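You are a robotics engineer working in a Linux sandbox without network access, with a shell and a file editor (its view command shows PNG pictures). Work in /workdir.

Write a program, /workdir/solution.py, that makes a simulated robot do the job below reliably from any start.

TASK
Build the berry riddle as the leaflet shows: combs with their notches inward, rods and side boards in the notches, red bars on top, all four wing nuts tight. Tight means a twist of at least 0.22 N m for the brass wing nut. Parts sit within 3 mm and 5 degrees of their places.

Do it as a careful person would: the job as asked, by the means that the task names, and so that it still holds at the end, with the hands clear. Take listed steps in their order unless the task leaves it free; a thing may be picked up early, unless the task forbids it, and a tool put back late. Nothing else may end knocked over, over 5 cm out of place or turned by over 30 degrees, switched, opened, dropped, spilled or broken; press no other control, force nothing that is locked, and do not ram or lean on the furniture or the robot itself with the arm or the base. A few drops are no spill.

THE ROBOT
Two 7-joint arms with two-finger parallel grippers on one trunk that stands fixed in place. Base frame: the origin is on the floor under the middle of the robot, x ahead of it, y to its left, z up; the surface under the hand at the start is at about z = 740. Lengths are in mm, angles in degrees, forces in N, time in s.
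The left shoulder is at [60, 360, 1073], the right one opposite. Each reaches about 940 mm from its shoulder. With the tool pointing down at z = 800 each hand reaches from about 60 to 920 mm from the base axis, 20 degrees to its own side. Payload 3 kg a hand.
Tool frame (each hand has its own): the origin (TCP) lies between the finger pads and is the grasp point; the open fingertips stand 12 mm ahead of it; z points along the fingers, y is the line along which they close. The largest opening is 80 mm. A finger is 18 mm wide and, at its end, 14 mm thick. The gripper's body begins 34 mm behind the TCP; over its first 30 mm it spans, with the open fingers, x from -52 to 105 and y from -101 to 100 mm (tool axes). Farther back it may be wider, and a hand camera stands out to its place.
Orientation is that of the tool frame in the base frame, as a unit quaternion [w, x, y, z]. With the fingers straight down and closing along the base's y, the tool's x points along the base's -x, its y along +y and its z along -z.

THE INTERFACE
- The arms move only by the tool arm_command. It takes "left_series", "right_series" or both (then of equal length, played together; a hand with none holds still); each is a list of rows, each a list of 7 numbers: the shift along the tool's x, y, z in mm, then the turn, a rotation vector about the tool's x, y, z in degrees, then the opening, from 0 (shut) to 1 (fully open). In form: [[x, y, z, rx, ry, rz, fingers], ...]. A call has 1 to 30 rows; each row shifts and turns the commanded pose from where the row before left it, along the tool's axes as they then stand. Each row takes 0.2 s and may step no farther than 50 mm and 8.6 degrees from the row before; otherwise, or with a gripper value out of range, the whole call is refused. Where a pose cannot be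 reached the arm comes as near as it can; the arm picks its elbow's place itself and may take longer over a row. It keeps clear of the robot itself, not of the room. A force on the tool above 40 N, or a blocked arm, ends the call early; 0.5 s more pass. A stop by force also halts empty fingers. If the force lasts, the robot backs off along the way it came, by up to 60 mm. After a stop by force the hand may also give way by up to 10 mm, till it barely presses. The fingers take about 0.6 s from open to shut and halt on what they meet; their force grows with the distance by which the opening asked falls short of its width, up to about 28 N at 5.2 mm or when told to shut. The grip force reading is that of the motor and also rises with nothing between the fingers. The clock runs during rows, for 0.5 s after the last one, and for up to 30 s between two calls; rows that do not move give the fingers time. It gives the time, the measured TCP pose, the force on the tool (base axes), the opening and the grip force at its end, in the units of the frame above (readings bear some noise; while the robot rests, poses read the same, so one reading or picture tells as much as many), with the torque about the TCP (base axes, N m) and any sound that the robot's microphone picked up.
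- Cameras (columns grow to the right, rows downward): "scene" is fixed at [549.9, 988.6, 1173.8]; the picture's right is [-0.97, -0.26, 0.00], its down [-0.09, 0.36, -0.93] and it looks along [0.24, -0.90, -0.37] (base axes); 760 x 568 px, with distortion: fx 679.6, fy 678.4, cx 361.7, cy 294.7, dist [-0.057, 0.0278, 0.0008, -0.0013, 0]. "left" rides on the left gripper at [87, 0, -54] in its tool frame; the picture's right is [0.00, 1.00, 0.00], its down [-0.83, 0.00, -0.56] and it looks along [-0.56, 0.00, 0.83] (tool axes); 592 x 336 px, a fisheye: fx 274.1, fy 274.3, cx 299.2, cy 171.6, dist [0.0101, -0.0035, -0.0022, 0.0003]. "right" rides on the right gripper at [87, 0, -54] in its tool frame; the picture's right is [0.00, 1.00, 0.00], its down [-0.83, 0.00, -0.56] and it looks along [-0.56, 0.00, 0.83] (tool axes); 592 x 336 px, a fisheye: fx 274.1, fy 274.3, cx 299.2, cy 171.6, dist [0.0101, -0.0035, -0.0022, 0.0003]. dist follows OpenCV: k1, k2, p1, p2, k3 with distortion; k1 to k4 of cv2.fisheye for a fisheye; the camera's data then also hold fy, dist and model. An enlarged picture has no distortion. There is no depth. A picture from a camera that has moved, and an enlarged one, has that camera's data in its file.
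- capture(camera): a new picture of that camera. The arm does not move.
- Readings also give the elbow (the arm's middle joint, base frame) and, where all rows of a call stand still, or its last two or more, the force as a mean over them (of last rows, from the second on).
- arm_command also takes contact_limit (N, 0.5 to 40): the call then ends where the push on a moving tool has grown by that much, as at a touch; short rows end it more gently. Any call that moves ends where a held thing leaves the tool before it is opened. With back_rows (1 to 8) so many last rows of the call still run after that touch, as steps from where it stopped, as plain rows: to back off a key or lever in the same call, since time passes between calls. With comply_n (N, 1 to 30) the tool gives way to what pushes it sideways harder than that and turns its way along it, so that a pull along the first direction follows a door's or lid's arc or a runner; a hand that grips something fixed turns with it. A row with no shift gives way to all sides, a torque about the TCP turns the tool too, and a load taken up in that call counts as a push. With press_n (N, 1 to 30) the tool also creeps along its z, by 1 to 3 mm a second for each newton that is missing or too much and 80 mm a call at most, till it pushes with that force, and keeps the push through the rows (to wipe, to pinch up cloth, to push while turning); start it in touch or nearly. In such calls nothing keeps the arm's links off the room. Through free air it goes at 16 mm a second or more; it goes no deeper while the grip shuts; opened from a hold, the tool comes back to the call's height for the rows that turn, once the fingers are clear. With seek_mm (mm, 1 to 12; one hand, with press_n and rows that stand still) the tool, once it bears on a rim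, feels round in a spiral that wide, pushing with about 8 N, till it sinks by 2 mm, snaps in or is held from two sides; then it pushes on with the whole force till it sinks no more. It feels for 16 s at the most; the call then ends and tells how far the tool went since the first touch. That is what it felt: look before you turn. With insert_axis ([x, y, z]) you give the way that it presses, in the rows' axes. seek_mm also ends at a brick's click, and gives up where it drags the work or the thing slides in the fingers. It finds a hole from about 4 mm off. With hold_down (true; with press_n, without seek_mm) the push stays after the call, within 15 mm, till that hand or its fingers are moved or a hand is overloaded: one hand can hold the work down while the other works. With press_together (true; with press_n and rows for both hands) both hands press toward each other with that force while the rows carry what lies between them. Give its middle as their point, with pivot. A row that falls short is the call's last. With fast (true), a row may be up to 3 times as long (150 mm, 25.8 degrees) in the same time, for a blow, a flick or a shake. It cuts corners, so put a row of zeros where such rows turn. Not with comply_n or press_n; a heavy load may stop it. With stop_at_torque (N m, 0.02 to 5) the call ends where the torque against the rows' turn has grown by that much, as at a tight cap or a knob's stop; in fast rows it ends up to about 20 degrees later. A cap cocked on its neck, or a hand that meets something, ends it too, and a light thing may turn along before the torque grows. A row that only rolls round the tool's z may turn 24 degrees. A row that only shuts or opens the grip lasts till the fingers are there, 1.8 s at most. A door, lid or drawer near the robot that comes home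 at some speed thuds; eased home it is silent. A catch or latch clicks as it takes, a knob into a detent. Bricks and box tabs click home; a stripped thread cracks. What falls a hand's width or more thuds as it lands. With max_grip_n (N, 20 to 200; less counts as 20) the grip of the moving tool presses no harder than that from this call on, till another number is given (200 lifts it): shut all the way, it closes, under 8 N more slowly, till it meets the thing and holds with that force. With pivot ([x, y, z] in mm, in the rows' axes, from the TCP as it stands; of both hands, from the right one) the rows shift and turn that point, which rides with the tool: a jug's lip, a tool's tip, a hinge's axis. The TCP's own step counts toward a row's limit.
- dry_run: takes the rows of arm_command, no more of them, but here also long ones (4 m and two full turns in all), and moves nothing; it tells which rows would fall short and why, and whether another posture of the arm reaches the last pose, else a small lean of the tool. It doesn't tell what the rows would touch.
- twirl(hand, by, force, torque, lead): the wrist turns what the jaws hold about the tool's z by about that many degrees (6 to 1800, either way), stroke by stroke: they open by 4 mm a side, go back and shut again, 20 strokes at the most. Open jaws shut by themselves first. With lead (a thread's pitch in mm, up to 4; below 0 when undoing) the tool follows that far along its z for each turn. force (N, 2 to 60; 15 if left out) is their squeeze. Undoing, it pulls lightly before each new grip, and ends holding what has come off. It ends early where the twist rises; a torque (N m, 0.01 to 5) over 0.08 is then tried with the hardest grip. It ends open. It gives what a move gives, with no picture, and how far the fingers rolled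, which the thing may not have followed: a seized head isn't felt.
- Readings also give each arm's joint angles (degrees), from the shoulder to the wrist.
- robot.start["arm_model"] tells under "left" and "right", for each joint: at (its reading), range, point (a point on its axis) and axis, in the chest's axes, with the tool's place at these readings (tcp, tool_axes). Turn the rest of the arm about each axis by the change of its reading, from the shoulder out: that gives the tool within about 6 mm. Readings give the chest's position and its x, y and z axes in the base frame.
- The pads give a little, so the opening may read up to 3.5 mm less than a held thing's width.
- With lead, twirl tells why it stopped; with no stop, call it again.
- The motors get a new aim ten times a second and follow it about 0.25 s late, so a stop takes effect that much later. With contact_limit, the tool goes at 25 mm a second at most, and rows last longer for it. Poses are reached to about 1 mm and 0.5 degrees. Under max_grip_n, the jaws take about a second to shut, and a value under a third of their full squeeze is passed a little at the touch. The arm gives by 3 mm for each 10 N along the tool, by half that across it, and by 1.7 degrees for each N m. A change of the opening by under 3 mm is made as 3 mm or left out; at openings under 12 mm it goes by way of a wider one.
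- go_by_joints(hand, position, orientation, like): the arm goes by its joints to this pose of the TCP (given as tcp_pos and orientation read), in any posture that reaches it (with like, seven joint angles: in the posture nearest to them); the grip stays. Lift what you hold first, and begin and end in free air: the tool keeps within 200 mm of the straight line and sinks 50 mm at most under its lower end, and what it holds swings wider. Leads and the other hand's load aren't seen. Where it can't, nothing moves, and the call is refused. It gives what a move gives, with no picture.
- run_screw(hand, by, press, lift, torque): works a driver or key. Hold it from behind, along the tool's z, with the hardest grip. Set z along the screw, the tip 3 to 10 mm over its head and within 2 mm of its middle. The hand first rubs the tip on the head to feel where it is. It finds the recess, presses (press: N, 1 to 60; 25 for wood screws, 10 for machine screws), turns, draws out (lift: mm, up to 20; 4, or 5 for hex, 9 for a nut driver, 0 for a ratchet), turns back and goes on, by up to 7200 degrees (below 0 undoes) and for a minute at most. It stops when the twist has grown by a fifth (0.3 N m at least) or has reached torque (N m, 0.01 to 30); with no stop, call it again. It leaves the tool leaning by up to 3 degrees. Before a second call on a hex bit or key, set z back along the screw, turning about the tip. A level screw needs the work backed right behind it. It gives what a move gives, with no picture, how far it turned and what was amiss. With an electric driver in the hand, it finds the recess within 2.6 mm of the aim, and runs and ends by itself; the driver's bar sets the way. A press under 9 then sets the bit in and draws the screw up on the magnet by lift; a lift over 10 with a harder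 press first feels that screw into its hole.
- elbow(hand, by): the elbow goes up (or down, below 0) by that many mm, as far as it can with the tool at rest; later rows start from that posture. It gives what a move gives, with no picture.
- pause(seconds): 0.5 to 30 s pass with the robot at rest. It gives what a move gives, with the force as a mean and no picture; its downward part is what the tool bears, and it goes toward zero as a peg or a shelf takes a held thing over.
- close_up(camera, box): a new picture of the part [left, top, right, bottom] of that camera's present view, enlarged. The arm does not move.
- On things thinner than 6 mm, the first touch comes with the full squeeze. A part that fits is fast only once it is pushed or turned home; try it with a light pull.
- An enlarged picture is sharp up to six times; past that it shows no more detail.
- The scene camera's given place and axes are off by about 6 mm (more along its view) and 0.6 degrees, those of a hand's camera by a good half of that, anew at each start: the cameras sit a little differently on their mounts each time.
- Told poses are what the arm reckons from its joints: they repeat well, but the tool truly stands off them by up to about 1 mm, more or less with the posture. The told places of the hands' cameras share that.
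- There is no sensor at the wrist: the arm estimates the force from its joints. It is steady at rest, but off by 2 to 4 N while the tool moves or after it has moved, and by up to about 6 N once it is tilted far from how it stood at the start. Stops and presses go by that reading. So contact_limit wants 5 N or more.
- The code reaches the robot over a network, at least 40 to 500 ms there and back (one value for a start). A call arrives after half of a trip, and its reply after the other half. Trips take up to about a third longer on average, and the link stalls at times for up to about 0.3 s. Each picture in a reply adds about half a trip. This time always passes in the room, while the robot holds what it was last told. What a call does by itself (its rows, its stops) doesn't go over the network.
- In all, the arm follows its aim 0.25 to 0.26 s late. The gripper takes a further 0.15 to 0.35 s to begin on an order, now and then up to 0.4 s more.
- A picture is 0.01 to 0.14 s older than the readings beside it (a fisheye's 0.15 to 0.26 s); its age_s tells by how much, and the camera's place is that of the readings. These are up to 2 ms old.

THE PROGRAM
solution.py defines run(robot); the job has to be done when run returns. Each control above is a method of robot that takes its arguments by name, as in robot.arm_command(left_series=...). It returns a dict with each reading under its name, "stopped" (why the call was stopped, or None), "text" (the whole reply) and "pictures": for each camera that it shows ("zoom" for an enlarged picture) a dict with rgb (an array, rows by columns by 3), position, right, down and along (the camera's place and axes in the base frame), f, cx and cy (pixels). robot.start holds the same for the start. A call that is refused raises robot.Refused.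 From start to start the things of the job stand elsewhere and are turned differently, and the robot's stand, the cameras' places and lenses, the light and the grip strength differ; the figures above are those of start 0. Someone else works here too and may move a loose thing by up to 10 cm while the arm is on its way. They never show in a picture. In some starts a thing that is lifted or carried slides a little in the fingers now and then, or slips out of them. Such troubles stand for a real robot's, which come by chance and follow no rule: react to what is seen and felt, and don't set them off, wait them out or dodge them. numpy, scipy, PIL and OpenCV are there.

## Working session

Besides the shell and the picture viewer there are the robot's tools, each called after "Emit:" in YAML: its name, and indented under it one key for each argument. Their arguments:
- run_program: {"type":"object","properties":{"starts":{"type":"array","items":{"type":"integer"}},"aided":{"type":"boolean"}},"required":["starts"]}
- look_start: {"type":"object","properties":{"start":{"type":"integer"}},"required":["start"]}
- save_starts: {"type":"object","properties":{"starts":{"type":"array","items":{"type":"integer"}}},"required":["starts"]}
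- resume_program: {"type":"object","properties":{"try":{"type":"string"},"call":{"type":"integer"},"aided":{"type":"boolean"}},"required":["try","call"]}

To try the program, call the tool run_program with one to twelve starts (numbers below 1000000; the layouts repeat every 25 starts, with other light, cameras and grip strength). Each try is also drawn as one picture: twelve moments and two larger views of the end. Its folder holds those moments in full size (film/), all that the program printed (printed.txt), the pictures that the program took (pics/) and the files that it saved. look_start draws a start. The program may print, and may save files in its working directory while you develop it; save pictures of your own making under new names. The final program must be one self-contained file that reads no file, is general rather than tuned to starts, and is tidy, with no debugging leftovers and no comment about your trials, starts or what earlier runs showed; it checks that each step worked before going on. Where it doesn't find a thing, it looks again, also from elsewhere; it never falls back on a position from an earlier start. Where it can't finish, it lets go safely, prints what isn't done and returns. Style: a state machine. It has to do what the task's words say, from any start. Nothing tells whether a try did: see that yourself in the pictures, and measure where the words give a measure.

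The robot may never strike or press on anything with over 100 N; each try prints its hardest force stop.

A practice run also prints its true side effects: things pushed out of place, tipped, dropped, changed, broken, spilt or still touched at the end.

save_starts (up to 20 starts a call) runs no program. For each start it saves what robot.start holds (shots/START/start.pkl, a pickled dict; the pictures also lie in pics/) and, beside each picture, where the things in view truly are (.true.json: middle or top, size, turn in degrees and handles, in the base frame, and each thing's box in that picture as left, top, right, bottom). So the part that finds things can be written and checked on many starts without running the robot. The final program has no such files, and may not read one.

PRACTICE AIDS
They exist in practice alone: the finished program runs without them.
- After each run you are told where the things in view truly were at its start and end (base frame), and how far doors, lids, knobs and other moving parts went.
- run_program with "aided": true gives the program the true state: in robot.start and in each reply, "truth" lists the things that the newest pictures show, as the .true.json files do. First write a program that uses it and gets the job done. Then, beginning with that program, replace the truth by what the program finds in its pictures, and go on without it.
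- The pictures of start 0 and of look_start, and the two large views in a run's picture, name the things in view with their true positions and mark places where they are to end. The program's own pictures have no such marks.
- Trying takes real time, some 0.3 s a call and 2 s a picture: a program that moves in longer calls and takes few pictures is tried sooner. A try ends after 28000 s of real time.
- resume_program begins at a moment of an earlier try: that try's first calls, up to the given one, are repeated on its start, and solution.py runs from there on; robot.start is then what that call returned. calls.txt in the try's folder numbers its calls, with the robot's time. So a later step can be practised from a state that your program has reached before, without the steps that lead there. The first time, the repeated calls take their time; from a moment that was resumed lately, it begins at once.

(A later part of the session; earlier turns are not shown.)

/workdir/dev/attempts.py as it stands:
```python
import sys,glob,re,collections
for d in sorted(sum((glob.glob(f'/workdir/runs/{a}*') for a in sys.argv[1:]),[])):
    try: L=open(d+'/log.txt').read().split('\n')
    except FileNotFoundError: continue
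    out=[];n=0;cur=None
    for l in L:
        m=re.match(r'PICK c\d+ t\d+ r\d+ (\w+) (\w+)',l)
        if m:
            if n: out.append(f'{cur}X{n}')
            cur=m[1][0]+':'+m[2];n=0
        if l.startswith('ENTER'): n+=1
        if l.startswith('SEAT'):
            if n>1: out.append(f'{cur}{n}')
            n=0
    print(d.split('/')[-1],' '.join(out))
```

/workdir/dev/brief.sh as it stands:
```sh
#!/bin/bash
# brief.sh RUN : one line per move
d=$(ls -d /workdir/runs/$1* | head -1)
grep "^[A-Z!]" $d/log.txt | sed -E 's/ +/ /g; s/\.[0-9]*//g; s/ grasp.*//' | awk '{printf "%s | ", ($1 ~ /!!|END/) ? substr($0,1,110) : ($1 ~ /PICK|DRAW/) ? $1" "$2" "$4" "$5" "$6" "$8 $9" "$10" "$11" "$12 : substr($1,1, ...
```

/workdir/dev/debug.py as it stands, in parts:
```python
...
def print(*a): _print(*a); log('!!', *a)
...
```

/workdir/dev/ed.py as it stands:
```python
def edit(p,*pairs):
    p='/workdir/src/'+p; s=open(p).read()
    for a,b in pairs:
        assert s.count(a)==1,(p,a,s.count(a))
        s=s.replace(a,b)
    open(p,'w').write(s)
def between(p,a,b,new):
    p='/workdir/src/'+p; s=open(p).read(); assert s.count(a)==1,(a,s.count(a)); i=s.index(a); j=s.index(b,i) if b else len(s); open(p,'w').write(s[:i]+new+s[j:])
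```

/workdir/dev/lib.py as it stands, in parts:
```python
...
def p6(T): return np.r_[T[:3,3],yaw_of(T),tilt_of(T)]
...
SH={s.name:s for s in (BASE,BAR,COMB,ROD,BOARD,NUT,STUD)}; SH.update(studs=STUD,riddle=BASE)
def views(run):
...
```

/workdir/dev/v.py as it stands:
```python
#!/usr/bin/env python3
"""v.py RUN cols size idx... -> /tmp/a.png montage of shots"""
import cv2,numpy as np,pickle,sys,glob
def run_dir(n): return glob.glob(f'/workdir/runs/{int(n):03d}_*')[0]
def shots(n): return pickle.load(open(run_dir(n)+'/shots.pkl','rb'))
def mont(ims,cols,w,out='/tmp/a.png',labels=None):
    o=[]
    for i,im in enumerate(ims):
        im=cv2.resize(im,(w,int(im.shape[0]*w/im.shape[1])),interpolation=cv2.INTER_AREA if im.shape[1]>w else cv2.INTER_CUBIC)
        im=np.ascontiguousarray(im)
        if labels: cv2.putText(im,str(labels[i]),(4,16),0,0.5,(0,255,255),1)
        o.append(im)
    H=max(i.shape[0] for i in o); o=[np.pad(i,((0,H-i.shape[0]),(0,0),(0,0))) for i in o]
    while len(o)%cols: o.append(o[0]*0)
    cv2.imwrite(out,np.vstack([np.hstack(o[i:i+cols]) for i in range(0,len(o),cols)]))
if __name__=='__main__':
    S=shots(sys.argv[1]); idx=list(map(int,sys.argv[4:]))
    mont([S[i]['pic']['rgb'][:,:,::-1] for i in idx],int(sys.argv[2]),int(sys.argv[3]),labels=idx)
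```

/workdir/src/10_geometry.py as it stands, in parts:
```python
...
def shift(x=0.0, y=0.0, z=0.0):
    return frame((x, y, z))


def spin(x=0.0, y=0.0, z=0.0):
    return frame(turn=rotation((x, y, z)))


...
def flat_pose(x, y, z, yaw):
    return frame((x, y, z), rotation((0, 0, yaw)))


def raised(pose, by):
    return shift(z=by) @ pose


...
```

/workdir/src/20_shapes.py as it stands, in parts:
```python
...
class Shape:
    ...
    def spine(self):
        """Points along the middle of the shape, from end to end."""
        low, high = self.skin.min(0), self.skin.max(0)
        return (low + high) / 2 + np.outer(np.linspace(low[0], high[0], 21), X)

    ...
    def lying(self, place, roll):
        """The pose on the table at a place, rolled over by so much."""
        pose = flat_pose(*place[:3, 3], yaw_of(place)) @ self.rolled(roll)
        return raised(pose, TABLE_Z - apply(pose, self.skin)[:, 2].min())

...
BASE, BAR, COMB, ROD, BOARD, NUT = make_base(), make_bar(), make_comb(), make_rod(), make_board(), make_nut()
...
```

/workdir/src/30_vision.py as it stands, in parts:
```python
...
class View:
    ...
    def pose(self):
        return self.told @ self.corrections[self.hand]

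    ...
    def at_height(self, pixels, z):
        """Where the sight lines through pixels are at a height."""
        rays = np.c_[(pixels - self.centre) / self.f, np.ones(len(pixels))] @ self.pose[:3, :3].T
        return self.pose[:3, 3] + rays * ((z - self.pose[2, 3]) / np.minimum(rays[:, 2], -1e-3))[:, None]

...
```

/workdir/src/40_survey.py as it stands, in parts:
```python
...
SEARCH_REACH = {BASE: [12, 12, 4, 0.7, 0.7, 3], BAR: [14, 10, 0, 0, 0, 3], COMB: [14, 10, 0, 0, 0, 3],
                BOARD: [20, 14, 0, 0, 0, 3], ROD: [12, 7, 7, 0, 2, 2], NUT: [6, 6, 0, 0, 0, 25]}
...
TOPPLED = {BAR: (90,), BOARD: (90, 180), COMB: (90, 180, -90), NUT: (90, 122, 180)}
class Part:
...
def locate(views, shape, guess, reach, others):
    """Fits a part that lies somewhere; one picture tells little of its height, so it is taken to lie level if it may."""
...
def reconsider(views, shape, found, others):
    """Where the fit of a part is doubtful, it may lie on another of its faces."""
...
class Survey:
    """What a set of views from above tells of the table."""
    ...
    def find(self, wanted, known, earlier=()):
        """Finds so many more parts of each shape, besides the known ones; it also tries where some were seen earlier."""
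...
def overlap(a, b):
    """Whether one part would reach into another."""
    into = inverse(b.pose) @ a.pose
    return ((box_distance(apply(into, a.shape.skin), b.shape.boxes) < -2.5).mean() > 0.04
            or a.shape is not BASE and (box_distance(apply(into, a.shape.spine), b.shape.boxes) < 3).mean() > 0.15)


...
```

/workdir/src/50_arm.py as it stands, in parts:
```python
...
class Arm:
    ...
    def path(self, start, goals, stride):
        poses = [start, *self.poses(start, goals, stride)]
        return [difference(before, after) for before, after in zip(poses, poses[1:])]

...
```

```bash
cd /workdir; sed -n '1,21p;58,300p' src/40_survey.py
```

```text
# ---------------------------------------------------------------- finding the parts on the table

CELL = 2.0
GRID = np.stack(np.meshgrid(np.arange(440, 1100, CELL), np.arange(-760, 760, CELL), [TABLE_Z], indexing="ij"), -1)[:, :, 0]
CLUTTER_HEIGHT = 16.0

# The height of the top, and the rectangles (weight, length, width) that add up to that top and to its surround.
LOOKS = {
    BASE: (32, [(1, 258, 190), (-1, 216, 168)], [(1, 300, 232), (-1, 272, 204), (1, 190, 130)]),
    BAR: (26, [(1, 190, 22)], [(1, 222, 46), (-1, 198, 30)]),
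    COMB: (20, [(1, 190, 22)], [(1, 222, 46), (-1, 198, 30)]),
    BOARD: (26, [(1, 214, 6)], [(1, 286, 50), (-1, 254, 26)]),
    ROD: (14, [(1, 238, 6)], [(1, 282, 38), (-1, 254, 18)]),
    NUT: (12, [(1, 30, 6), (1, 14, 14)], [(1, 58, 42), (-1, 46, 26)]),
}
SEARCH_REACH = {BASE: [12, 12, 4, 0.7, 0.7, 3], BAR: [14, 10, 0, 0, 0, 3], COMB: [14, 10, 0, 0, 0, 3],
                BOARD: [20, 14, 0, 0, 0, 3], ROD: [12, 7, 7, 0, 2, 2], NUT: [6, 6, 0, 0, 0, 25]}
# The rolls at which a toppled part comes to rest; with its ends swapped, they give all the ways that it can lie.
TOPPLED = {BAR: (90,), BOARD: (90, 180), COMB: (90, 180, -90), NUT: (90, 122, 180)}



def laid_level(shape, pose):
    """The pose lying level on the table, or a rod's on the rack; None where it is far from that."""
    heights = TABLE_Z + ROD_RADIUS + np.array([0, RACK_HEIGHT]) if shape is ROD else [TABLE_Z]
    z = min(heights, key=lambda height: abs(height - pose[2, 3]))
    level = abs(pose[2, 0]) < 0.05 and tilt_of(pose) < 8 or shape is NUT and tilt_of(pose) < 25
    return flat_pose(*pose[:2, 3], z, yaw_of(pose)) if level and abs(z - pose[2, 3]) < 4.5 else None


def upright(shape, pose):
    """A rod's roll means nothing, and a bar is the same upside down."""
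    if shape in (ROD, BAR) and pose[2, 2] < -0.7:
        pose = pose @ shape.rolled(180)
    return unrolled(pose) if shape is ROD else pose


def reach_in(axes, reach):
    """A reach that is given in some frame, in the nearest of these other axes."""
    return (np.reshape(reach, (2, 3)) @ np.abs(axes[:3, :3]).round()).ravel()


def locate(views, shape, guess, reach, others):
    """Fits a part that lies somewhere; one picture tells little of its height, so it is taken to lie level if it may."""
    found = fit(views, shape, guess, reach_in(spin(x=90 * round(roll_of(guess) / 90)), reach), others=others)
    level = laid_level(shape, found.pose)
    if level is not None:
        laid = refine(views, shape, level, level, [reach[0], reach[1], 0.03, 0, 0, reach[5]], others)
        if laid.support > found.support - 0.12:
            return laid
    return Fit(upright(shape, found.pose), found.support, found.points)


def seek(views, shape, pose):
    """Fits a thing that may have been pushed across the table, from where it was outward."""
    steps = itertools.product(range(-100, 101, 25), range(-100, 101, 25), (0, -11, 11, -22, 22))
    best = Fit(pose)
    for x, y, yaw in sorted(steps, key=lambda step: math.hypot(*step[:2]) + 8 * abs(step[2])):
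        found = fit(views, shape, pose @ flat_pose(x, y, 0, yaw), [16, 16, 0, 0, 0, 6])
        best = found if found.support > best.support and found.points > 200 else best
        if best.support > 0.68:
            break
    return best


def fit_on_stud(views, guess):
    """Fits a nut, whichever way its wings stand."""
    best = Fit(guess, 0.33)
    for turn in (0, -45, 45, 90):
        if best.support < 0.6:
            found = fit(views, NUT, guess @ spin(z=turn), [2, 2, 3, 0, 0, 25], [0.5, 0.5, 3, 0, 0, 25])
            best = found if found.support > best.support else best
    return best


def reconsider(views, shape, found, others):
    """Where the fit of a part is doubtful, it may lie on another of its faces."""
    best = found
    if 0.2 < found.support < 0.8 and shape in TOPPLED:
        middle = found.pose @ shift(*shape.spine[10])
        for roll, way in itertools.product((0, *TOPPLED[shape]), (0, 180)):
            other = locate(views, shape, shape.lying(middle @ spin(z=way), roll), SEARCH_REACH[shape], others)
            if other.support > max(best.support, found.support + 0.1) and other.points > found.points / 2:
                best = other
    return best


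def from_above(view, image, height=0.0):
    """An image of the view, laid on the grid at a height over the table."""
    pixels, depth = view.project(GRID.reshape(-1, 3) + height * Z)
    pixels[depth < 20] = -9
    return cv2.remap(image.astype(np.float32), pixels.reshape(*GRID.shape[:2], 2).astype(np.float32), None, cv2.INTER_LINEAR)


def cover(view, solids, margin):
    """The pixels that these solids cover."""
    mask = np.zeros(view.rgb.shape[:2], np.uint8)
    for boxes, pose in solids:
        for block in boxes:
            pixels, depth = view.project(apply(pose, corners(block + [[-margin], [margin]])))
            if depth.min() > 5:
                cv2.fillConvexPoly(mask, cv2.convexHull(np.clip(pixels, -9999, 9999).round().astype(np.int32)), 1)
    return mask > 0


def colour_share(views, colour, solid, others):
    """How much of what the views would show of a solid has a colour; None where they show too little of it."""
    hits = total = 0
    for view in views:
        boxes, pose = solid
        mask = cover(view, [(boxes[boxes[:, 1, 2] > 3], pose)], -0.5) & ~cover(view, others + view.screens, 0.5)
        hits, total = hits + view.colours[colour][mask].sum(), total + mask.sum()
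    return hits / total if total > 60 else None


def hull(mask):
    filled = np.zeros(mask.shape, np.uint8)
    if mask.any():
        cv2.fillConvexPoly(filled, cv2.convexHull(cv2.findNonZero(mask.astype(np.uint8))), 1)
    return filled > 0


def patches_of(mask, least):
    """The connected patches of at least so many cells."""
    labels, _ = ndimage.label(mask)
    return [labels == label for label in 1 + np.flatnonzero(np.bincount(labels.ravel())[1:] >= least)]


class Survey:
    """What a set of views from above tells of the table."""

    def __init__(self, views):
        self.views = views
        self.bare = np.any([from_above(view, view.colours["table"]) > 0.5 for view in views], axis=0)
        white = np.any([from_above(view, view.colours["white"] & ~cover(view, view.screens, 4)) > 0.5 for view in views], axis=0)
        nothing = np.zeros_like(self.bare)
        blue = ndimage.binary_closing(ndimage.binary_opening(self.bare, iterations=2), iterations=3)
        self.table = hull(max(patches_of(blue, 500), key=np.sum, default=nothing))
        self.inner = ndimage.binary_erosion(self.table, iterations=5)
        white = ndimage.binary_opening(white & ~self.bare & ndimage.binary_dilation(self.table, iterations=15), iterations=2)
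        self.leaflet = hull(max(patches_of(white, 300), key=lambda patch: GRID[patch, 0].mean(), default=nothing))

    def clutter(self, known):
        """The cells on which something stands that is none of the known parts: the rods' rack, say."""
        solids = [part.solid for part in known]
        strange = np.any([from_above(view, view.colours["bright"] & ~cover(view, solids + view.screens, 3.0), CLUTTER_HEIGHT) > 0.5
                          for view in self.views], axis=0)
        strange = ndimage.binary_opening(strange & self.inner & ~self.bare & ~self.leaflet, np.ones((4, 4)))
        return ndimage.binary_closing(strange, np.ones((13, 13)))

    def candidates(self, view, shape, known):
        """Places where one view shows a patch of the shape's size and colour, as (score, pose)."""
        height, inside, around = LOOKS[shape]
        valid = from_above(view, ~cover(view, view.screens + [part.solid for part in known], 1.0), height)
        valid *= from_above(view, np.ones(view.rgb.shape[:2]), height) > 0.99
        shown = from_above(view, view.colours[shape.colour], height) * valid * (self.table & ~self.leaflet)
        patches = ndimage.binary_opening(shown > 0.5, np.ones((3, 3))) | (shape is BOARD) & (shown > 0.5)
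        area = sum(weight * length * width for weight, length, width in inside) / CELL ** 2
        if patches.sum() < 0.3 * area:
            return []
        centre, radius = cv2.minEnclosingCircle(cv2.findNonZero(patches.astype(np.uint8)))
        half, both, found = int(radius) + 20, np.dstack([shown, valid]), []
        for yaw in np.arange(0, 180, 15.0 if shape is NUT else 2.5 if shape in (ROD, BOARD) else 4.0):
            c, s = math.cos(math.radians(yaw)), math.sin(math.radians(yaw))
            turn = np.array([[s, c], [c, -s]])
            to_grid = np.c_[turn, centre - turn @ [half, half]]
            turned = cv2.warpAffine(both, to_grid, (2 * half, 2 * half), flags=cv2.INTER_LINEAR | cv2.WARP_INVERSE_MAP)
            top, rim = (sum(weight * cv2.boxFilter(turned, -1, (int(length / CELL), int(width / CELL)), normalize=False)
                            for weight, length, width in rectangles) for rectangles in (inside, around))
            score = top[..., 0] / (0.5 * np.maximum(top[..., 1], 0.5 * area) + 0.5 * area)
            score -= (4 if shape is NUT else 1) * (rim[..., 0] + 2) / (rim[..., 1] + 2)
            for row, column in np.argwhere((score > 0.4) & (score >= cv2.dilate(score, np.ones((9, 21))))):
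                j, i = to_grid @ [column, row, 1]
                z = TABLE_Z + (12 if shape is ROD else 0)
                found.append((score[row, column], flat_pose(*(GRID[0, 0, :2] + CELL * np.array([i, j])), z, yaw)))
        return found

    def match(self, shape, guess, others):
        """The shape fitted near a guess, and a score for it."""
        ways = (0, 180) if shape is COMB else (0,)
        best = max((locate(self.views, shape, guess @ spin(z=way), SEARCH_REACH[shape], others) for way in ways),
                   key=lambda found: found.support)
        share = colour_share(self.views, shape.colour, (shape.cores, best.pose), others) or 0.0
        doubt = 0.15 if Part(shape, best.pose).astray else 0.0
        if shape is ROD and best.pose[2, 3] < TABLE_Z + RACK_HEIGHT:   # a board that is seen on edge looks much like it
            doubt = max(doubt, 0.1)
        return (best.support - doubt) * min(1.0, share / 0.6) * self.inner[cells(best.pose[:3, 3])], best

    def find(self, wanted, known, earlier=()):
        """Finds so many more parts of each shape, besides the known ones; it also tries where some were seen earlier."""
        found = []
        for group in ((BASE,), (BAR,), (COMB,), (BOARD, ROD), (NUT,)):
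            shapes = [shape for shape in group if shape in wanted]
            matches, others = [], [part.solid for part in known + found]
            for shape in shapes:
                hints = [part.pose for part in earlier if part.shape is shape and rests(part, known + [p for p in earlier if p is not part])]
                tried = []
                places = [place for view in self.views for place in self.candidates(view, shape, known + found)]
                for _, guess in sorted(places, key=lambda place: -place[0]):
                    if len(tried) < 4 + sum(2 * wanted[s] for s in shapes) and not any(alike(guess, pose) for pose in tried):
                        tried.append(guess)
                tried = hints + [guess for guess in tried if not any(alike(guess, hint, 9) for hint in hints)]
                for score, best in (self.match(shape, guess, others) for guess in tried):
                    matches.append((score + 0.1 * any(alike(best.pose, hint) for hint in hints), best, shape))
            for score, best, shape in sorted(matches, key=lambda match: -match[0]):
                if (score > 0.5 and sum(other.shape is shape for other in found) < wanted[shape]
                        and (shape is BASE or has_room(Part(shape, best.pose), known + found))):
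                    found.append(Part(shape, reconsider(self.views, shape, best, others).pose))
        return found


def alike(a, b, length=25):
    along, across = np.abs(difference(a, b)[:2])
    return along < length and across < 14 and (abs(wrap(yaw_of(a) - yaw_of(b), 180)) < 9 or along < 10)


def overlap(a, b):
    """Whether one part would reach into another."""
    into = inverse(b.pose) @ a.pose
    return ((box_distance(apply(into, a.shape.skin), b.shape.boxes) < -2.5).mean() > 0.04
            or a.shape is not BASE and (box_distance(apply(into, a.shape.spine), b.shape.boxes) < 3).mean() > 0.15)


def has_room(part, others):
    return part.points[:, 2].min() > TABLE_Z - 4 and not any(overlap(part, other) or overlap(other, part) for other in others)


def rests(part, others):
    """Whether the table, the rack or the other parts bear a part on both sides of its middle."""
    points = part.points
    borne = points[:, 2] < TABLE_Z + RACK_HEIGHT + 5
    for other in others:
        borne |= box_distance(apply(inverse(other.pose), points), other.shape.boxes) < 6
    along = part.shape.skin[borne, 0]
    return along.min(initial=99) < 20 and along.max(initial=-99) > -20
```

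```bash
cd /workdir; sed -n 60,82p dev/lib.py; grep -n "^SURVEY" -A2 runs/038_start122/log.txt | cut -c1-100 | grep "SURVEY\|riddle"; sed -n '/^def fit(/,/^def refine/p' src/30_vision.py
```

```text
                if 'usual_cast' not in v.__dict__:
                    v.usual_cast=first.get(v.hand)
                    if v.hand not in first: first[v.hand]=v.cast
            return V
        if isinstance(e,tuple): V[e[0]].fits.append((SH[e[1]],e[2])); continue
        v=LazyView.__new__(LazyView); v.__dict__.update(e); v.fits=[]; V[v.n]=v
class LazyView(View):
    def rgb(self): return cv2.imdecode(self.png,1)
    def lab(self): return cv2.cvtColor(cv2.GaussianBlur(self.rgb.astype(np.float32)/255,(0,0),0.7),cv2.COLOR_RGB2Lab)
def recal(V):
    cor=V[1].corrections={'left':np.eye(4),'right':np.eye(4)}
    for v in V.values(): v.corrections=cor
    for o in (1,6):
        vs=[V[i] for i in range(o,o+5)]; b=Survey(vs[:1]).find({BASE:1},[])[0]
        F=[fit([v],BASE,b.pose,[14,14,7,2,2,2]) for v in vs]
        T,e=calibrate_camera(vs,BASE,flat_pose(*b.pose[:2,3],740,yaw_of(b.pose)),F)
        print([round(f.support,2) for f in F],p6(T),round(e,2),difference(np.eye(4),cor[vs[0].hand]))
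import io,zlib,types
class _U(pickle.Unpickler):
    def persistent_load(self,i): return SH[i[1]] if i[0]=='shape' else types.SimpleNamespace(Refused=KeyError) if i[0]=='robot' else KeyError if i[0]=='refused' else globals()[i[1]]
def job_at(run,call,name=None):
15:SURVEY c22 t48 r38
16-    fit v11 riddle s0.86 n977 [-0.06  0.96  0.    0.   -0.   -0.11]
59:SURVEY c81 t173 r208
60-    fit v28 riddle s0.81 n698 [ 0.51 -0.22  0.   -0.   -0.   -0.03]
73:SURVEY c95 t215 r253
74-    fit v34 riddle s0.82 n824 [-0.28 -0.64 -0.   -0.   -0.   -0.08]
249:SURVEY c239 t468 r518
250-    fit v80 riddle s0.82 n1273 [-0.03 -0.59  0.   -0.   -0.   -0.09]
270:SURVEY c255 t510 r559
271-    fit v87 riddle s0.79 n1413 [ 0.1  -0.91  0.   -0.   -0.   -0.12]
291:SURVEY c271 t558 r607
292-    fit v94 riddle s0.60 n830 [ 0.18  0.7   0.   -0.   -0.   -0.04]
293-    fit v94 riddle s0.27 n368 [ 8.29  0.56 -0.   -0.   -0.   -0.02]
717:SURVEY c289 t625 r798
718-    fit v101 riddle s0.70 n1093 [ 0.21 -0.2   0.   -0.   -0.   -0.03]
738:SURVEY c305 t667 r837
739-    fit v108 riddle s0.76 n1382 [-0.64 -1.15  0.   -0.   -0.   -0.09]
791:SURVEY c345 t749 r905
792-    fit v123 riddle s0.64 n1061 [-0.21 -0.56  0.   -0.   -0.    0.01]
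793-    fit v123 riddle s0.39 n636 [10.3  -0.5   0.   -0.   -0.   -0.02]
1224:SURVEY c378 t839 r1113
1225-    fit v133 riddle s0.70 n1140 [-0.18  0.69  0.   -0.   -0.   -0.02]
def fit(views, shape, guess, reach, sigma=None, others=()):
    """Refines the guess, and the best pose that a search round it gives; the better of the two."""
    reach = np.array(reach, float)
    sigma = reach if sigma is None else sigma
    near, far = (refine(views, shape, pose, guess, sigma, others) for pose in (guess, search(views, shape, guess, reach, others)))
    best = near if near.support > far.support and near.points > 0.8 * far.points else far
    if shape is COMB and 0.35 < best.support < 0.85:   # it fits fairly well one notch off
        for pose in [best.pose @ shift(step) for step in (-ROD_SPACING, ROD_SPACING)]:
            other = refine(views, shape, pose, pose, sigma, others)
            best = other if other.support > best.support + 0.08 else best
    return best


def calibrate_camera(views, shape, start, fits):
    """Finds how a hand's camera truly sits, from a thing on the table seen with the hand turned several ways.

    The unknowns are the camera's correction, the thing's place and a small error of the arm in each view.
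    It gives the thing's pose and the largest of those errors.
    """
    corrections, hand = views[0].corrections, views[0].hand
    sigma = np.r_[[5] * 3, [0.7] * 3, 100, 100, 0.5, 100, ([0.25] * 3 + [0.03] * 3) * len(views)]
    values = np.r_[difference(np.eye(4), corrections[hand]), np.zeros(len(sigma) - 6)]

    def poses(values, index):
        return (shift(*values[6:9]) @ start @ spin(z=values[9]),
                views[index].told @ offset(values[10 + 6 * index:][:6]) @ offset(values[:6]))

    in_camera = [inverse(view.pose) @ found.pose for view, found in zip(views, fits)]
    for reach, scales in ((3, (30, 10, 4, 2)), (3, (2, 1.5)), (2, (1, 1))):
        scans = [Scan(view, shape, view.pose @ pose, ()) for view, pose in zip(views, in_camera)]
        peaks = [scan.peaks(reach) for scan in scans]
        for scale in scales:
            information, pull = np.diag(1 / sigma ** 2), -values / sigma ** 2
            for index, (scan, (places, weights)) in enumerate(zip(scans, peaks)):
                now = scan.moved(*poses(values, index))
                used = np.r_[:10, 10 + 6 * index + np.arange(6)]
                slopes = np.stack([(scan.moved(*poses(values + step, index)) - now) / 0.01
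                                   for step in 0.01 * np.eye(len(values))[used]], 1)
                weighted = slopes.T * weights * robust(places - now, scale)
                information[np.ix_(used, used)] += weighted @ slopes
                pull[used] += weighted @ (places - now)
            values = values + np.linalg.solve(information, pull)
        in_camera = [inverse(camera) @ pose for pose, camera in (poses(values, index) for index in range(len(views)))]
    corrections[hand] = offset(values[:6])
    return poses(values, 0)[0], np.abs(values[10:].reshape(-1, 6)[:, :3]).max()
```

```bash
cd /workdir; cat > /tmp/f.py <<'EOF'
from lib import *
V=views('038_start122')
for n,g in ((80,(755,285,746)),(87,(759,282,746)),(94,(756,284,746)),(101,(755,285,746)),(108,(757,276,758)),(123,(755,269,770))):
    vs=[V[i] for i in range(n,n+4)]; pose=flat_pose(*g,149)
    others=[(SH[s].boxes,p) for s,p in V[n].parts if s!='rod']
    a=locate(vs,ROD,pose,SEARCH_REACH[ROD],others)
    out=['%d s%.2f n%d %s'%(n,a.support,a.points,p6(a.pose)[:3].round())]
    for up,reach in ((20,[14,18,12,0,3,2]),):
        b=locate(vs,ROD,at_height(a.pose,746+up),reach,others); out.append('s%.2f n%d %s'%(b.support,b.points,p6(b.pose).round()))
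    print(*out,[v.pose[:3,3].round() for v in vs if v.hand=='left'])
EOF
./py /tmp/f.py
```

```text
80 s0.61 n301 [755. 285. 746.] s0.88 n445 [755. 269. 770. 149.   0.] [array([ 647.,  113., 1122.]), array([ 557.,  382., 1122.])]
87 s0.53 n256 [758. 282. 746.] s0.87 n419 [755. 269. 771. 149.   0.] [array([ 607.,  163., 1082.]), array([ 518.,  432., 1082.])]
94 s0.62 n303 [753. 286. 746.] s0.86 n437 [755. 269. 771. 149.   0.] [array([ 677.,   72., 1152.]), array([ 588.,  342., 1152.])]
101 s0.63 n309 [755. 285. 746.] s0.89 n453 [755. 269. 771. 149.   0.] [array([ 647.,  113., 1122.]), array([ 557.,  382., 1122.])]
108 s0.85 n418 [755. 269. 770.] s0.85 n418 [755. 269. 770. 149.   0.] [array([ 607.,  162., 1083.]), array([ 517.,  433., 1082.])]
123 s0.88 n446 [755. 269. 771.] s0.88 n445 [755. 269. 771. 149.   0.] [array([ 648.,  112., 1122.]), array([ 557.,  383., 1122.])]
```

```bash
cd /workdir; cat > /tmp/e.py <<'EOF'
import sys; sys.path.insert(0,'dev')
from ed import edit
edit('40_survey.py',
('''    """Where the fit of a part is doubtful, it may lie on another of its faces."""
    best = found
    if 0.2 < found.support < 0.8 and shape in TOPPLED:
        middle = found.pose @ shift(*shape.spine[10])
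        for roll, way in itertools.product((0, *TOPPLED[shape]), (0, 180)):
            other = locate(views, shape, shape.lying(middle @ spin(z=way), roll), SEARCH_REACH[shape], others)
            if other.support > max(best.support, found.support + 0.1) and other.points > found.points / 2:
                best = other
    return best
''','''    """Where the fit of a part is doubtful, it may lie on another of its faces, or a rod on top of others."""
    best, guesses, reach = found, [], SEARCH_REACH[shape]
    if shape in TOPPLED:
        middle = found.pose @ shift(*shape.spine[10])
        guesses = [shape.lying(middle @ spin(z=way), roll) for roll in (0, *TOPPLED[shape]) for way in (0, 180)]
    elif shape is ROD and len(views) > 1:
        guesses, reach = [raised(found.pose, 20)], [14, 18, 12, 0, 3, 2]
    for guess in guesses if 0.2 < found.support < 0.8 else []:
        other = locate(views, shape, guess, reach, others)
        if other.support > max(best.support, found.support + 0.1) and other.points > found.points / 2:
            best = other
    return best
'''))
EOF
python3 /tmp/e.py; cat > /tmp/g.py <<'EOF'
from lib import *
import os
from multiprocessing import Pool
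def one(run):
    V=views(run); ns=sorted(V); out=[]; tot=low=0
    for n in ns:
        if all(V.get(n+i) is not None and V[n+i].state=='SURVEY' for i in range(4)) and V.get(n+4) is not None and V[n+4].state!='SURVEY' and V[n+4].state!='SEARCH':
            vs=[V[n+i] for i in range(4)]; P=V[n+4].parts
            for s,p in P:
                if s=='rod' and not(abs(p[1,3])<60 and p[2,3]>780):
                    others=[(SH[t].boxes,q) for t,q in P if t in('base','bar','comb')]
                    a=locate(vs,ROD,p,SEARCH_REACH[ROD],others); tot+=1; low+=a.support<0.8
                    b=reconsider(vs,ROD,a,others)
                    if b is not a: out.append('v%d %s s%.2f -> %s s%.2f'%(n,p6(a.pose).round(),a.support,p6(b.pose).round(),b.support))
    return '%s %d/%d %s'%(run,low,tot,'; '.join(out))
if __name__=='__main__':
    with Pool(2) as P:
        for l in P.imap(one,sorted(os.path.basename(d) for g in ('035','038') for d in glob.glob(f'runs/{g}*'))): print(l,flush=True)
EOF
OMP_NUM_THREADS=1 timeout 570 ./py /tmp/g.py
```

```text
035_start91 0/23 
035_start92 0/28 
035_start93 0/48 
035_start94 0/63 
035_start95 0/34 
035_start96 1/44 v93 [769. 345. 758.  -0.   0.] s0.78 -> [775. 329. 764.  -2.   0.] s0.99
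035_start97 3/36 v109 [752. 297. 746. 178.   0.] s0.75 -> [752. 286. 765. 178.   0.] s0.92; v125 [753. 295. 746. 177.   0.] s0.73 -> [753. 286. 765. 178.   0.] s1.00; v133 [755. 293. 748. 178.   0.] s0.65 -> [753. 286. 765. 178.   0.] s0.99
035_start98 3/24 
035_start99 0/28 
038_start100 0/14 
038_start112 0/21 
038_start113 0/14 
038_start114 0/14 
038_start115 0/14 
038_start116 0/21 
038_start117 0/14 
038_start118 0/14 
038_start119 0/21 
038_start120 0/14 
038_start121 0/14 
038_start122 6/54 v80 [755. 285. 746. 149.   0.] s0.61 -> [755. 269. 770. 149.   0.] s0.88; v87 [758. 282. 746. 149.   0.] s0.53 -> [755. 269. 771. 149.   0.] s0.87; v94 [753. 286. 746. 149.   0.] s0.63 -> [744. 275. 771. 149.   0.] s0.77; v101 [755. 285. 746. 149.   0.] s0.63 -> [755. 269. 771. 149.   0.] s0.90
```

```bash
cd /workdir; cat > /tmp/e.py <<'EOF'
import sys; sys.path.insert(0,'dev')
from ed import edit
edit('40_survey.py',
('''                    found.append(Part(shape, reconsider(self.views, shape, best, others).pose))
''','''                    part = Part(shape, reconsider(self.views, shape, best, others).pose)
                    found.append(Part(shape, best.pose) if any(overlap(part, other) for other in found) else part)
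'''))
EOF
python3 /tmp/e.py; cat > /tmp/h.py <<'EOF'
from lib import *
for run,ns in (('035_start96',(93,)),('035_start97',(109,125,133)),('038_start122',(80,87,94,101,108))):
    V=views(run)
    for n in ns:
        vs=[V[n+i] for i in range(4)]; P=[Part(SH[s],p) for s,p in V[n+4].parts]
        loose=[p for p in P if p.shape is ROD and not(abs(p.pose[1,3])<60 and p.pose[2,3]>780)]
        f=Survey(vs).find({ROD:len(loose)},[p for p in P if p not in loose],loose if n!=80 else [])
        print(run,n,len(loose),[tuple(map(int,p6(p.pose)[:4].round())) for p in f],flush=True)
EOF
./py /tmp/h.py; dev/brief.sh 038_start113 | cut -c1-200; grep -n "turn " runs/038_start113/log.txt | head -30 | cut -c1-150
```

```text
035_start96 93 6 [(769, 263, 758, 0), (769, 221, 758, 0), (769, 183, 758, 0), (750, 501, 746, 1), (775, 329, 764, 178), (769, 345, 758, 0)]
035_start97 109 5 [(770, 222, 758, 0), (770, 183, 758, 0), (770, 263, 758, 0), (760, -160, 746, -180), (752, 286, 765, 178)]
035_start97 125 4 [(774, 211, 762, 8), (770, 262, 758, 0), (760, -160, 746, -180), (753, 286, 765, 178)]
035_start97 133 4 [(774, 214, 762, 6), (770, 263, 758, 0), (761, -160, 746, -180), (753, 286, 765, 178)]
038_start122 80 5 [(770, 183, 758, 0), (770, 222, 758, 0), (770, 265, 758, 0), (770, 304, 758, 0)]
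038_start122 87 5 [(770, 183, 759, 0), (770, 265, 758, 0), (770, 304, 758, 0), (770, 222, 758, 0), (755, 269, 771, 149)]
038_start122 94 5 [(770, 183, 758, 0), (770, 222, 758, 0), (770, 265, 758, 0), (769, 304, 758, 0), (744, 275, 771, 149)]
038_start122 101 5 [(770, 183, 758, 0), (770, 222, 758, 0), (770, 265, 758, 0), (770, 304, 758, 0), (755, 269, 771, 149)]
038_start122 108 5 [(770, 183, 758, 0), (770, 265, 758, 0), (770, 304, 758, 0), (770, 221, 758, 0), (755, 269, 770, 149)]
CALc0 | CALc11 | SURc22 | CHOc31 | 
PICK c31 r181 right nut [698 -182 740 10 | PARc42 | CHOc50 | 
PICK c50 r231 left nut [628 -140 739 0 | PARc61 | CHOc69 | 
PICK c69 r267 right board [61737 740 101 0 | PARc80 | CHOc88 | 
PICK c88 r297 right board [706-15 740 82 0 | PARc98 | CHOc106 | 
DRAW_BASE c106 r321 right base [863-18 740 92 0 | SURc118 | CHOc127 | 
PICK c127 r378 right comb [838 -195 739 1 | APPc138 | AIMc140 | ENTc143 | SEAc145 | CHEc150 | CHOc154 | 
PICK c154 r425 right comb [832 -238 740 179 | APPc164 | AIMc166 | ENTc169 | SEAc171 | CHEc176 | CHOc180 | 
PICK c180 r468 left rod [774472 746 3 0 | APPc191 | AIMc193 | ENTc196 | SEAc198 | CHEc201 | CHOc205 | 
PICK c205 r504 left rod [762387 758 0 0 | APPc215 | AIMc217 | ENTc221 | SEAc223 | CHEc226 | CHOc230 | 
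PICK c230 r544 left rod [770347 758 -0 0 | APPc240 | AIMc242 | ENTc246 | SEAc248 | CHEc251 | CHOc255 | 
PICK c255 r581 left rod [770303 758 -0 0 | APPc265 | AIMc267 | ENTc270 | SEAc272 | CHEc275 | CHOc279 | 
PICK c279 r618 left rod [770262 758 -0 0 | APPc289 | AIMc291 | ENTc295 | SEAc297 | CHEc299 | CHOc303 | 
PICK c303 r655 left rod [770221 758 179 0 | APPc313 | AIMc315 | ENTc319 | SEAc321 | CHEc323 | CHOc327 | 
PICK c327 r701 left rod [839147 746 176 0 | APPc337 | AIMc339 | ENTc343 | SEAc345 | CHEc347 | CHOc351 | 
PICK c351 r740 right board [670 -304 740 89 | APPc362 | AIMc364 | ENTc367 | SEAc369 | CHEc372 | CHOc376 | 
PICK c376 r780 right board [739 -485 740 -0 | APPc386 | AIMc388 | ENTc399 | SEAc401 | CHEc404 | CHOc408 | 
PICK c408 r838 right bar [804 -368 740 164 | APPc418 | AIMc420 | ENTc423 | SEAc428 | CHEc431 | CHOc435 | 
PICK c435 r886 right bar [841 -289 740 2 | APPc445 | AIMc447 | ENTc450 | SEAc455 | CHEc458 | CHOc462 | 
PICK c462 r930 left nut [611249 740 60 0 | APPc473 | AIMc475 | ENTc479 | APPc482 | AIMc484 | ENTc487 | AIMc490 | ENTc493 | AIMc496 | ENTc499 | APPc502 | AIMc504 | ENTc507 | AIMc510 | ENTc513 | SEAc515
PICK c594 r1255 right nut [789 -441 740 2 | APPc606 | AIMc608 | ENTc611 | SEAc613 | TIGc614 | CHOc667 | 
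PICK c667 r1453 left nut [619188 740 90 0 | APPc678 | AIMc680 | ENTc684 | SEAc686 | TIGc687 | CHOc750 | 
PICK c750 r1687 right nut [617 -242 740 161 | APPc761 | AIMc763 | ENTc766 | APPc769 | AIMc771 | ENTc774 | AIMc777 | ENTc780 | SEAc782 | TIGc783 | CHOc843 | 
FINc843 | !! A nut is tight, at 0 N m | !! A nut is tight, at 0 N m | !! A nut is tight, at 0 N m | !! A nut is tight, at 0 N m | END c846 t1960 r1944 {'left': array([ 1, -0, -6 , -0, 0, 0 ]), 'right'
588:    turn 22.5 [ 600.2 -118.7  835.4] h160 F [-2.4  2.2  5.7] T 0.32 gap 15.8 False t1154
589:    turn 22.5 [ 601.5 -119.1  834.6] h-177 F [ 5.1 -0.6  1.9] T 0.1 gap 14.9 False t1165
590:    turn 22.5 [ 600.7 -119.2  834.6] h-177 F [2.4 0.6 0.7] T 0.08 gap 14.9 False t1174
591:    turn 22.5 [ 600.  -119.1  835.1] h-177 F [ 0.6 -0.1  0.8] T 0.18 gap 14.9 False t1182
592:    turn 22.5 [ 599.6 -119.   835.3] h-177 F [-2.6  0.9  5.1] T 0.13 gap 14.9 False t1191
593:    turn 22.5 [ 599.5 -119.2  835. ] h172 F [-1.5  1.8  2.8] T 0.11 gap 14.9 False t1206
594:    turn 22.5 [ 600.6 -119.4  835.1] h-176 F [ 0.8 -0.4  0.5] T 0.16 gap 14.9 False t1215
595:    turn 22.5 [ 600.3 -119.4  834.8] h-176 F [ 0.2 -1.7  0.1] T 0.17 gap 14.9 False t1224
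596:    turn 22.5 [ 599.8 -119.3  835. ] h-176 F [-1.6  2.4 -0.2] T 0.0 gap 14.9 False t1232
597:    turn 6 [ 599.3 -119.4  834.9] h171 F [-0.2 -2.4  0.1] T 0.11 gap 14.9 False t1251
598:    turn 6 [ 599.9 -119.4  835. ] h-176 F [ 0.4 -1.2  0.4] T 0.1 gap 14.5 False t1266
599:    turn 6 [ 599.4 -119.4  834.6] h-177 F [-4.5 -0.1  0.3] T 0.21 gap 14.5 False t1282
600:    turn 6 [ 599.7 -119.5  835.2] h-177 F [-0.9 -1.2 -0.1] T 0.12 gap 14.9 False t1296
602:    turn 6 [ 600.  -119.5  835.4] h-30 F [ 0.5 -1.   0.1] T 0.45 gap 15.2 True t1309
610:    turn 6 [ 600.1 -119.5  835.1] h-71 F [-1.8  1.5  1.7] T 0.68 gap 17.2 True t1331
636:    turn 22.5 [601.2 116.7 835.2] h-4 F [ 2.  -1.3  1.5] T -0.02 gap 15.8 False t1383
637:    turn 22.5 [600.8 116.9 834.8] h-4 F [-0.7 -1.4  2.4] T -0.02 gap 15.8 False t1391
638:    turn 22.5 [601.2 116.9 834.6] h-4 F [1.1 1.1 3.1] T -0.07 gap 14.9 False t1399
639:    turn 22.5 [601.  117.2 834.8] h-4 F [ 1.3 -1.6  0.1] T 0.01 gap 14.9 False t1407
640:    turn 22.5 [601.2 117.3 835.1] h-4 F [ 0.3  1.6 -1.9] T -0.14 gap 14.9 False t1415
641:    turn 22.5 [601.  117.3 835. ] h-4 F [-0.4 -1.1 -0.7] T 0.12 gap 14.9 False t1422
642:    turn 22.5 [600.7 117.3 834.7] h-4 F [1.1 0.  0.2] T -0.06 gap 14.9 False t1431
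643:    turn 22.5 [600.7 117.  834.9] h-4 F [ 1.6  0.9 -0.1] T -0.12 gap 14.9 False t1439
644:    turn 22.5 [600.5 117.1 835.1] h-4 F [-2.3  1.2 -0.5] T -0.07 gap 14.9 False t1447
645:    turn 22.5 [600.3 117.3 835. ] h-4 F [-1.5  0.6  0.4] T -0.12 gap 14.9 False t1455
646:    turn 6 [600.2 117.1 834.9] h-4 F [-0.7 -1.7  0.9] T 0.0 gap 14.5 False t1468
647:    turn 6 [600.7 117.  834.7] h-4 F [0.1 0.3 1.9] T -0.12 gap 14.5 False t1481
649:    turn 6 [600.7 117.4 834.9] h-22 F [ 0.6 -0.3  3.6] T 0.31 gap 15.8 False t1505
651:    turn 6 [600.5 116.9 835.2] h158 F [-1.1 -1.   2.5] T 0.54 gap 15.8 True t1515
680:    turn 22.5 [767.  116.3 833.9] h-178 F [-2.5  0.6  1.6] T 0.09 gap 15.8 False t1579
```

```bash
cd /workdir; sed -n '/^PICK c462/,/^TIGHTEN/p' runs/038_start113/log.txt | cut -c1-170 | grep -v "refine v.* comb\|refine v.* riddle"; tail -1 runs/038_start113/log.txt; python3 dev/attempts.py 038 2>&1 | tail -12
```

```text
PICK c462 t1032 r930 left nut at [611.08 249.14 740.    60.04   0.  ] to [ 600.83 -119.27  818.06   29.79    0.  ] grasp [ 0.   0.  13.6] gap 28.500000000358718 short 0 r
    fit v148 nut s0.94 n92 [-0.72 -0.29 -0.23 -0.22  0.01 -0.07]
    refine v148 nut s0.94 n93 [ 0.12  0.04 -0.   -0.   -0.    0.01]
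    fit v149 nut s0.76 n105 [-0.45  0.13 -0.47 -0.08  0.08 -0.13]
    refine v149 nut s0.74 n103 [ 0.4   0.02 -0.   -0.   -0.   -0.02]
    align [-0.05 -0.26  0.28  0.06 -0.1  -0.07] -> [-0.05 -0.26  0.28  0.06 -0.1  -0.07] 0
    sink 44.1 [-0.49 -0.23  0.38  0.1  -0.09 -0.07] F [ 0.1 -0.7  1.2]
    shut 16.5 -> 15.8
    fit v150 nut s0.69 n75 [-0.4  -0.03 -0.3   0.34  0.05 -0.62]
    fit v150 nut s0.39 n44 [ 0.04  0.18  0.12  0.35 -0.38 -0.39]
    fit v150 nut s0.39 n45 [-1.13  0.19  1.28  0.25 -6.   -0.83]
    fit v150 nut s0.20 n29 [ 1.21  0.18 -1.53  1.88 -6.58  0.59]
    fit v150 nut s0.68 n73 [-0.81  0.01 -0.6   0.51  0.04 -0.12]
APPROACH c473 t1058 r945
    fit v151 riddle s0.85 n726 [ 0.45 -0.14  0.34 -0.09 -0.03 -0.19]
AIM c475 t1062 r949
    fit v152 nut s0.86 n93 [-0.47  0.07 -0.41  0.29 -0.31  0.5 ]
    fit v152 stud s0.90 n45 [-0.34 -0.49 -0.   -0.    0.    0.  ]
    align [-0.04 -0.65 -0.58 -0.06 -0.18  0.08] -> [-0.25 -0.08  0.03 -0.06 -0.18  0.08] 1
ENTER c479 t1072 r955
    stop c480 stopped in row 4 (left hand): the force on the tool changed by as much as was asked; the commanded pose now lies on the row's line, as far along as the tool
    sink 8.0 [-0.08 -0.54 -4.19  0.1  -0.24  0.18] F [0.  0.3 1.4]
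    fit v153 nut s0.78 n83 [ 0.17 -0.01  0.16  0.01  0.22  0.02]
APPROACH c482 t1077 r960
    fit v154 riddle s0.85 n727 [-0.02  0.06  0.31 -0.09 -0.01 -0.03]
AIM c484 t1080 r963
    fit v155 nut s0.85 n92 [-0.33 -0.03 -0.2  -0.1   0.13 -0.03]
    fit v155 stud s0.97 n39 [-0.35 -0.15 -0.   -0.    0.    0.  ]
    align [-0.37 -0.42 -0.33 -0.19  0.06  0.07] -> [-0.37 -0.42 -0.33 -0.19  0.06  0.07] 0
ENTER c487 t1088 r969
    stop c488 stopped in row 5 (left hand): the force on the tool changed by as much as was asked; the commanded pose now lies on the row's line, as far along as the tool
    sink 8.0 [-0.44  0.19 -3.95 -0.04 -0.02  0.1 ] F [ 1.5 -0.9  0.5]
    fit v156 nut s0.80 n90 [ 0.37  0.03  0.29 -0.08  0.29  0.04]
AIM c490 t1093 r974
    fit v157 nut s0.82 n89 [-0.31 -0.04 -0.17 -0.14  0.16 -0.11]
    fit v157 stud s1.00 n29 [-0.02  0.19 -0.   -0.    0.    0.  ]
    align [ 0.44  0.24 -0.24 -0.28  0.    0.14] -> [ 0.44  0.24 -0.24 -0.28  0.    0.14] 0
ENTER c493 t1098 r979
    stop c494 stopped in row 5 (left hand): the force on the tool changed by as much as was asked; the commanded pose now lies on the row's line, as far along as the tool
    sink 8.0 [-0.04  0.42 -3.2  -0.17 -0.11  0.1 ] F [ 0.7 -0.5  1.3]
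    fit v158 nut s0.78 n88 [ 0.22  0.04  0.12  0.11 -0.04  0.14]
AIM c496 t1103 r985
    fit v159 nut s0.83 n91 [-0.28 -0.02 -0.21 -0.15  0.01 -0.15]
    fit v159 stud s0.97 n29 [ 0.18  0.39 -0.   -0.    0.    0.  ]
    align [ 0.13 -0.09  0.24 -0.32  0.03  0.14] -> [ 0.13 -0.09  0.24 -0.32  0.03  0.14] 0
ENTER c499 t1108 r989
    stop c500 stopped in row 5 (left hand): the force on the tool changed by as much as was asked; the commanded pose now lies on the row's line, as far along as the tool
    sink 8.0 [ 0.26 -0.01 -3.69 -0.2  -0.1   0.1 ] F [ 0.5 -0.8  0.3]
    fit v160 nut s0.77 n89 [ 0.26 -0.01  0.35 -0.05  1.16  0.1 ]
APPROACH c502 t1113 r994
    fit v161 riddle s0.85 n725 [ 0.24 -0.49  0.21 -0.09 -0.01  0.01]
AIM c504 t1116 r997
    fit v162 nut s0.88 n98 [-0.42 -0.05 -0.29 -0.23  0.2  -0.11]
    fit v162 stud s1.00 n35 [-0.13 -0.33 -0.   -0.    0.    0.  ]
    align [-0.1   0.21 -0.21  0.05  0.27  0.16] -> [-0.1   0.21 -0.21  0.05  0.27  0.16] 0
ENTER c507 t1124 r1003
    stop c508 stopped in row 4 (left hand): the force on the tool changed by as much as was asked; the commanded pose now lies on the row's line, as far along as the tool
    sink 8.0 [ 0.37  0.19 -3.57  0.    0.28  0.2 ] F [ 0.  -1.5  1.5]
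    fit v163 nut s0.76 n87 [ 0.35 -0.03  0.27 -0.06  0.07  0.01]
AIM c510 t1128 r1009
    fit v164 nut s0.82 n95 [-0.23 -0.01 -0.13 -0.    0.22 -0.03]
    fit v164 stud s1.00 n30 [-0.39  0.21  0.   -0.    0.    0.  ]
    align [ 0.01 -0.1  -0.3  -0.01 -0.02 -0.29] -> [ 0.01 -0.1  -0.3  -0.01 -0.02 -0.29] 0
ENTER c513 t1133 r1013
    sink 8.0 [ 0.01  0.27 -0.47  0.01 -0.   -0.27] F [ 0.1 -1.3  1.1]
    fit v165 nut s0.78 n90 [ 0.17  0.02  0.08  0.09 -0.2   0.08]
SEAT c515 t1136 r1016
TIGHTEN c516 t1138 r1018
END c846 t1960 r1944 {'left': array([ 1.43, -0.16, -6.6 , -0.05,  0.06,  0.1 ]), 'right': array([ 3.07, -3.31, -1.25, -0.01, -0.19, -0.24])}
038_start100 r:bar2 l:nut2 r:nut3
038_start112 r:nut2 l:nut3
038_start113 l:nut6 r:nut3
038_start114 r:nut2
038_start115 r:nut3
038_start116 r:comb2 l:nut2
038_start117 r:nut3
038_start118 r:nut2
038_start119 r:nut3
038_start120 r:nut3
038_start121 
038_start122 r:bar2
```

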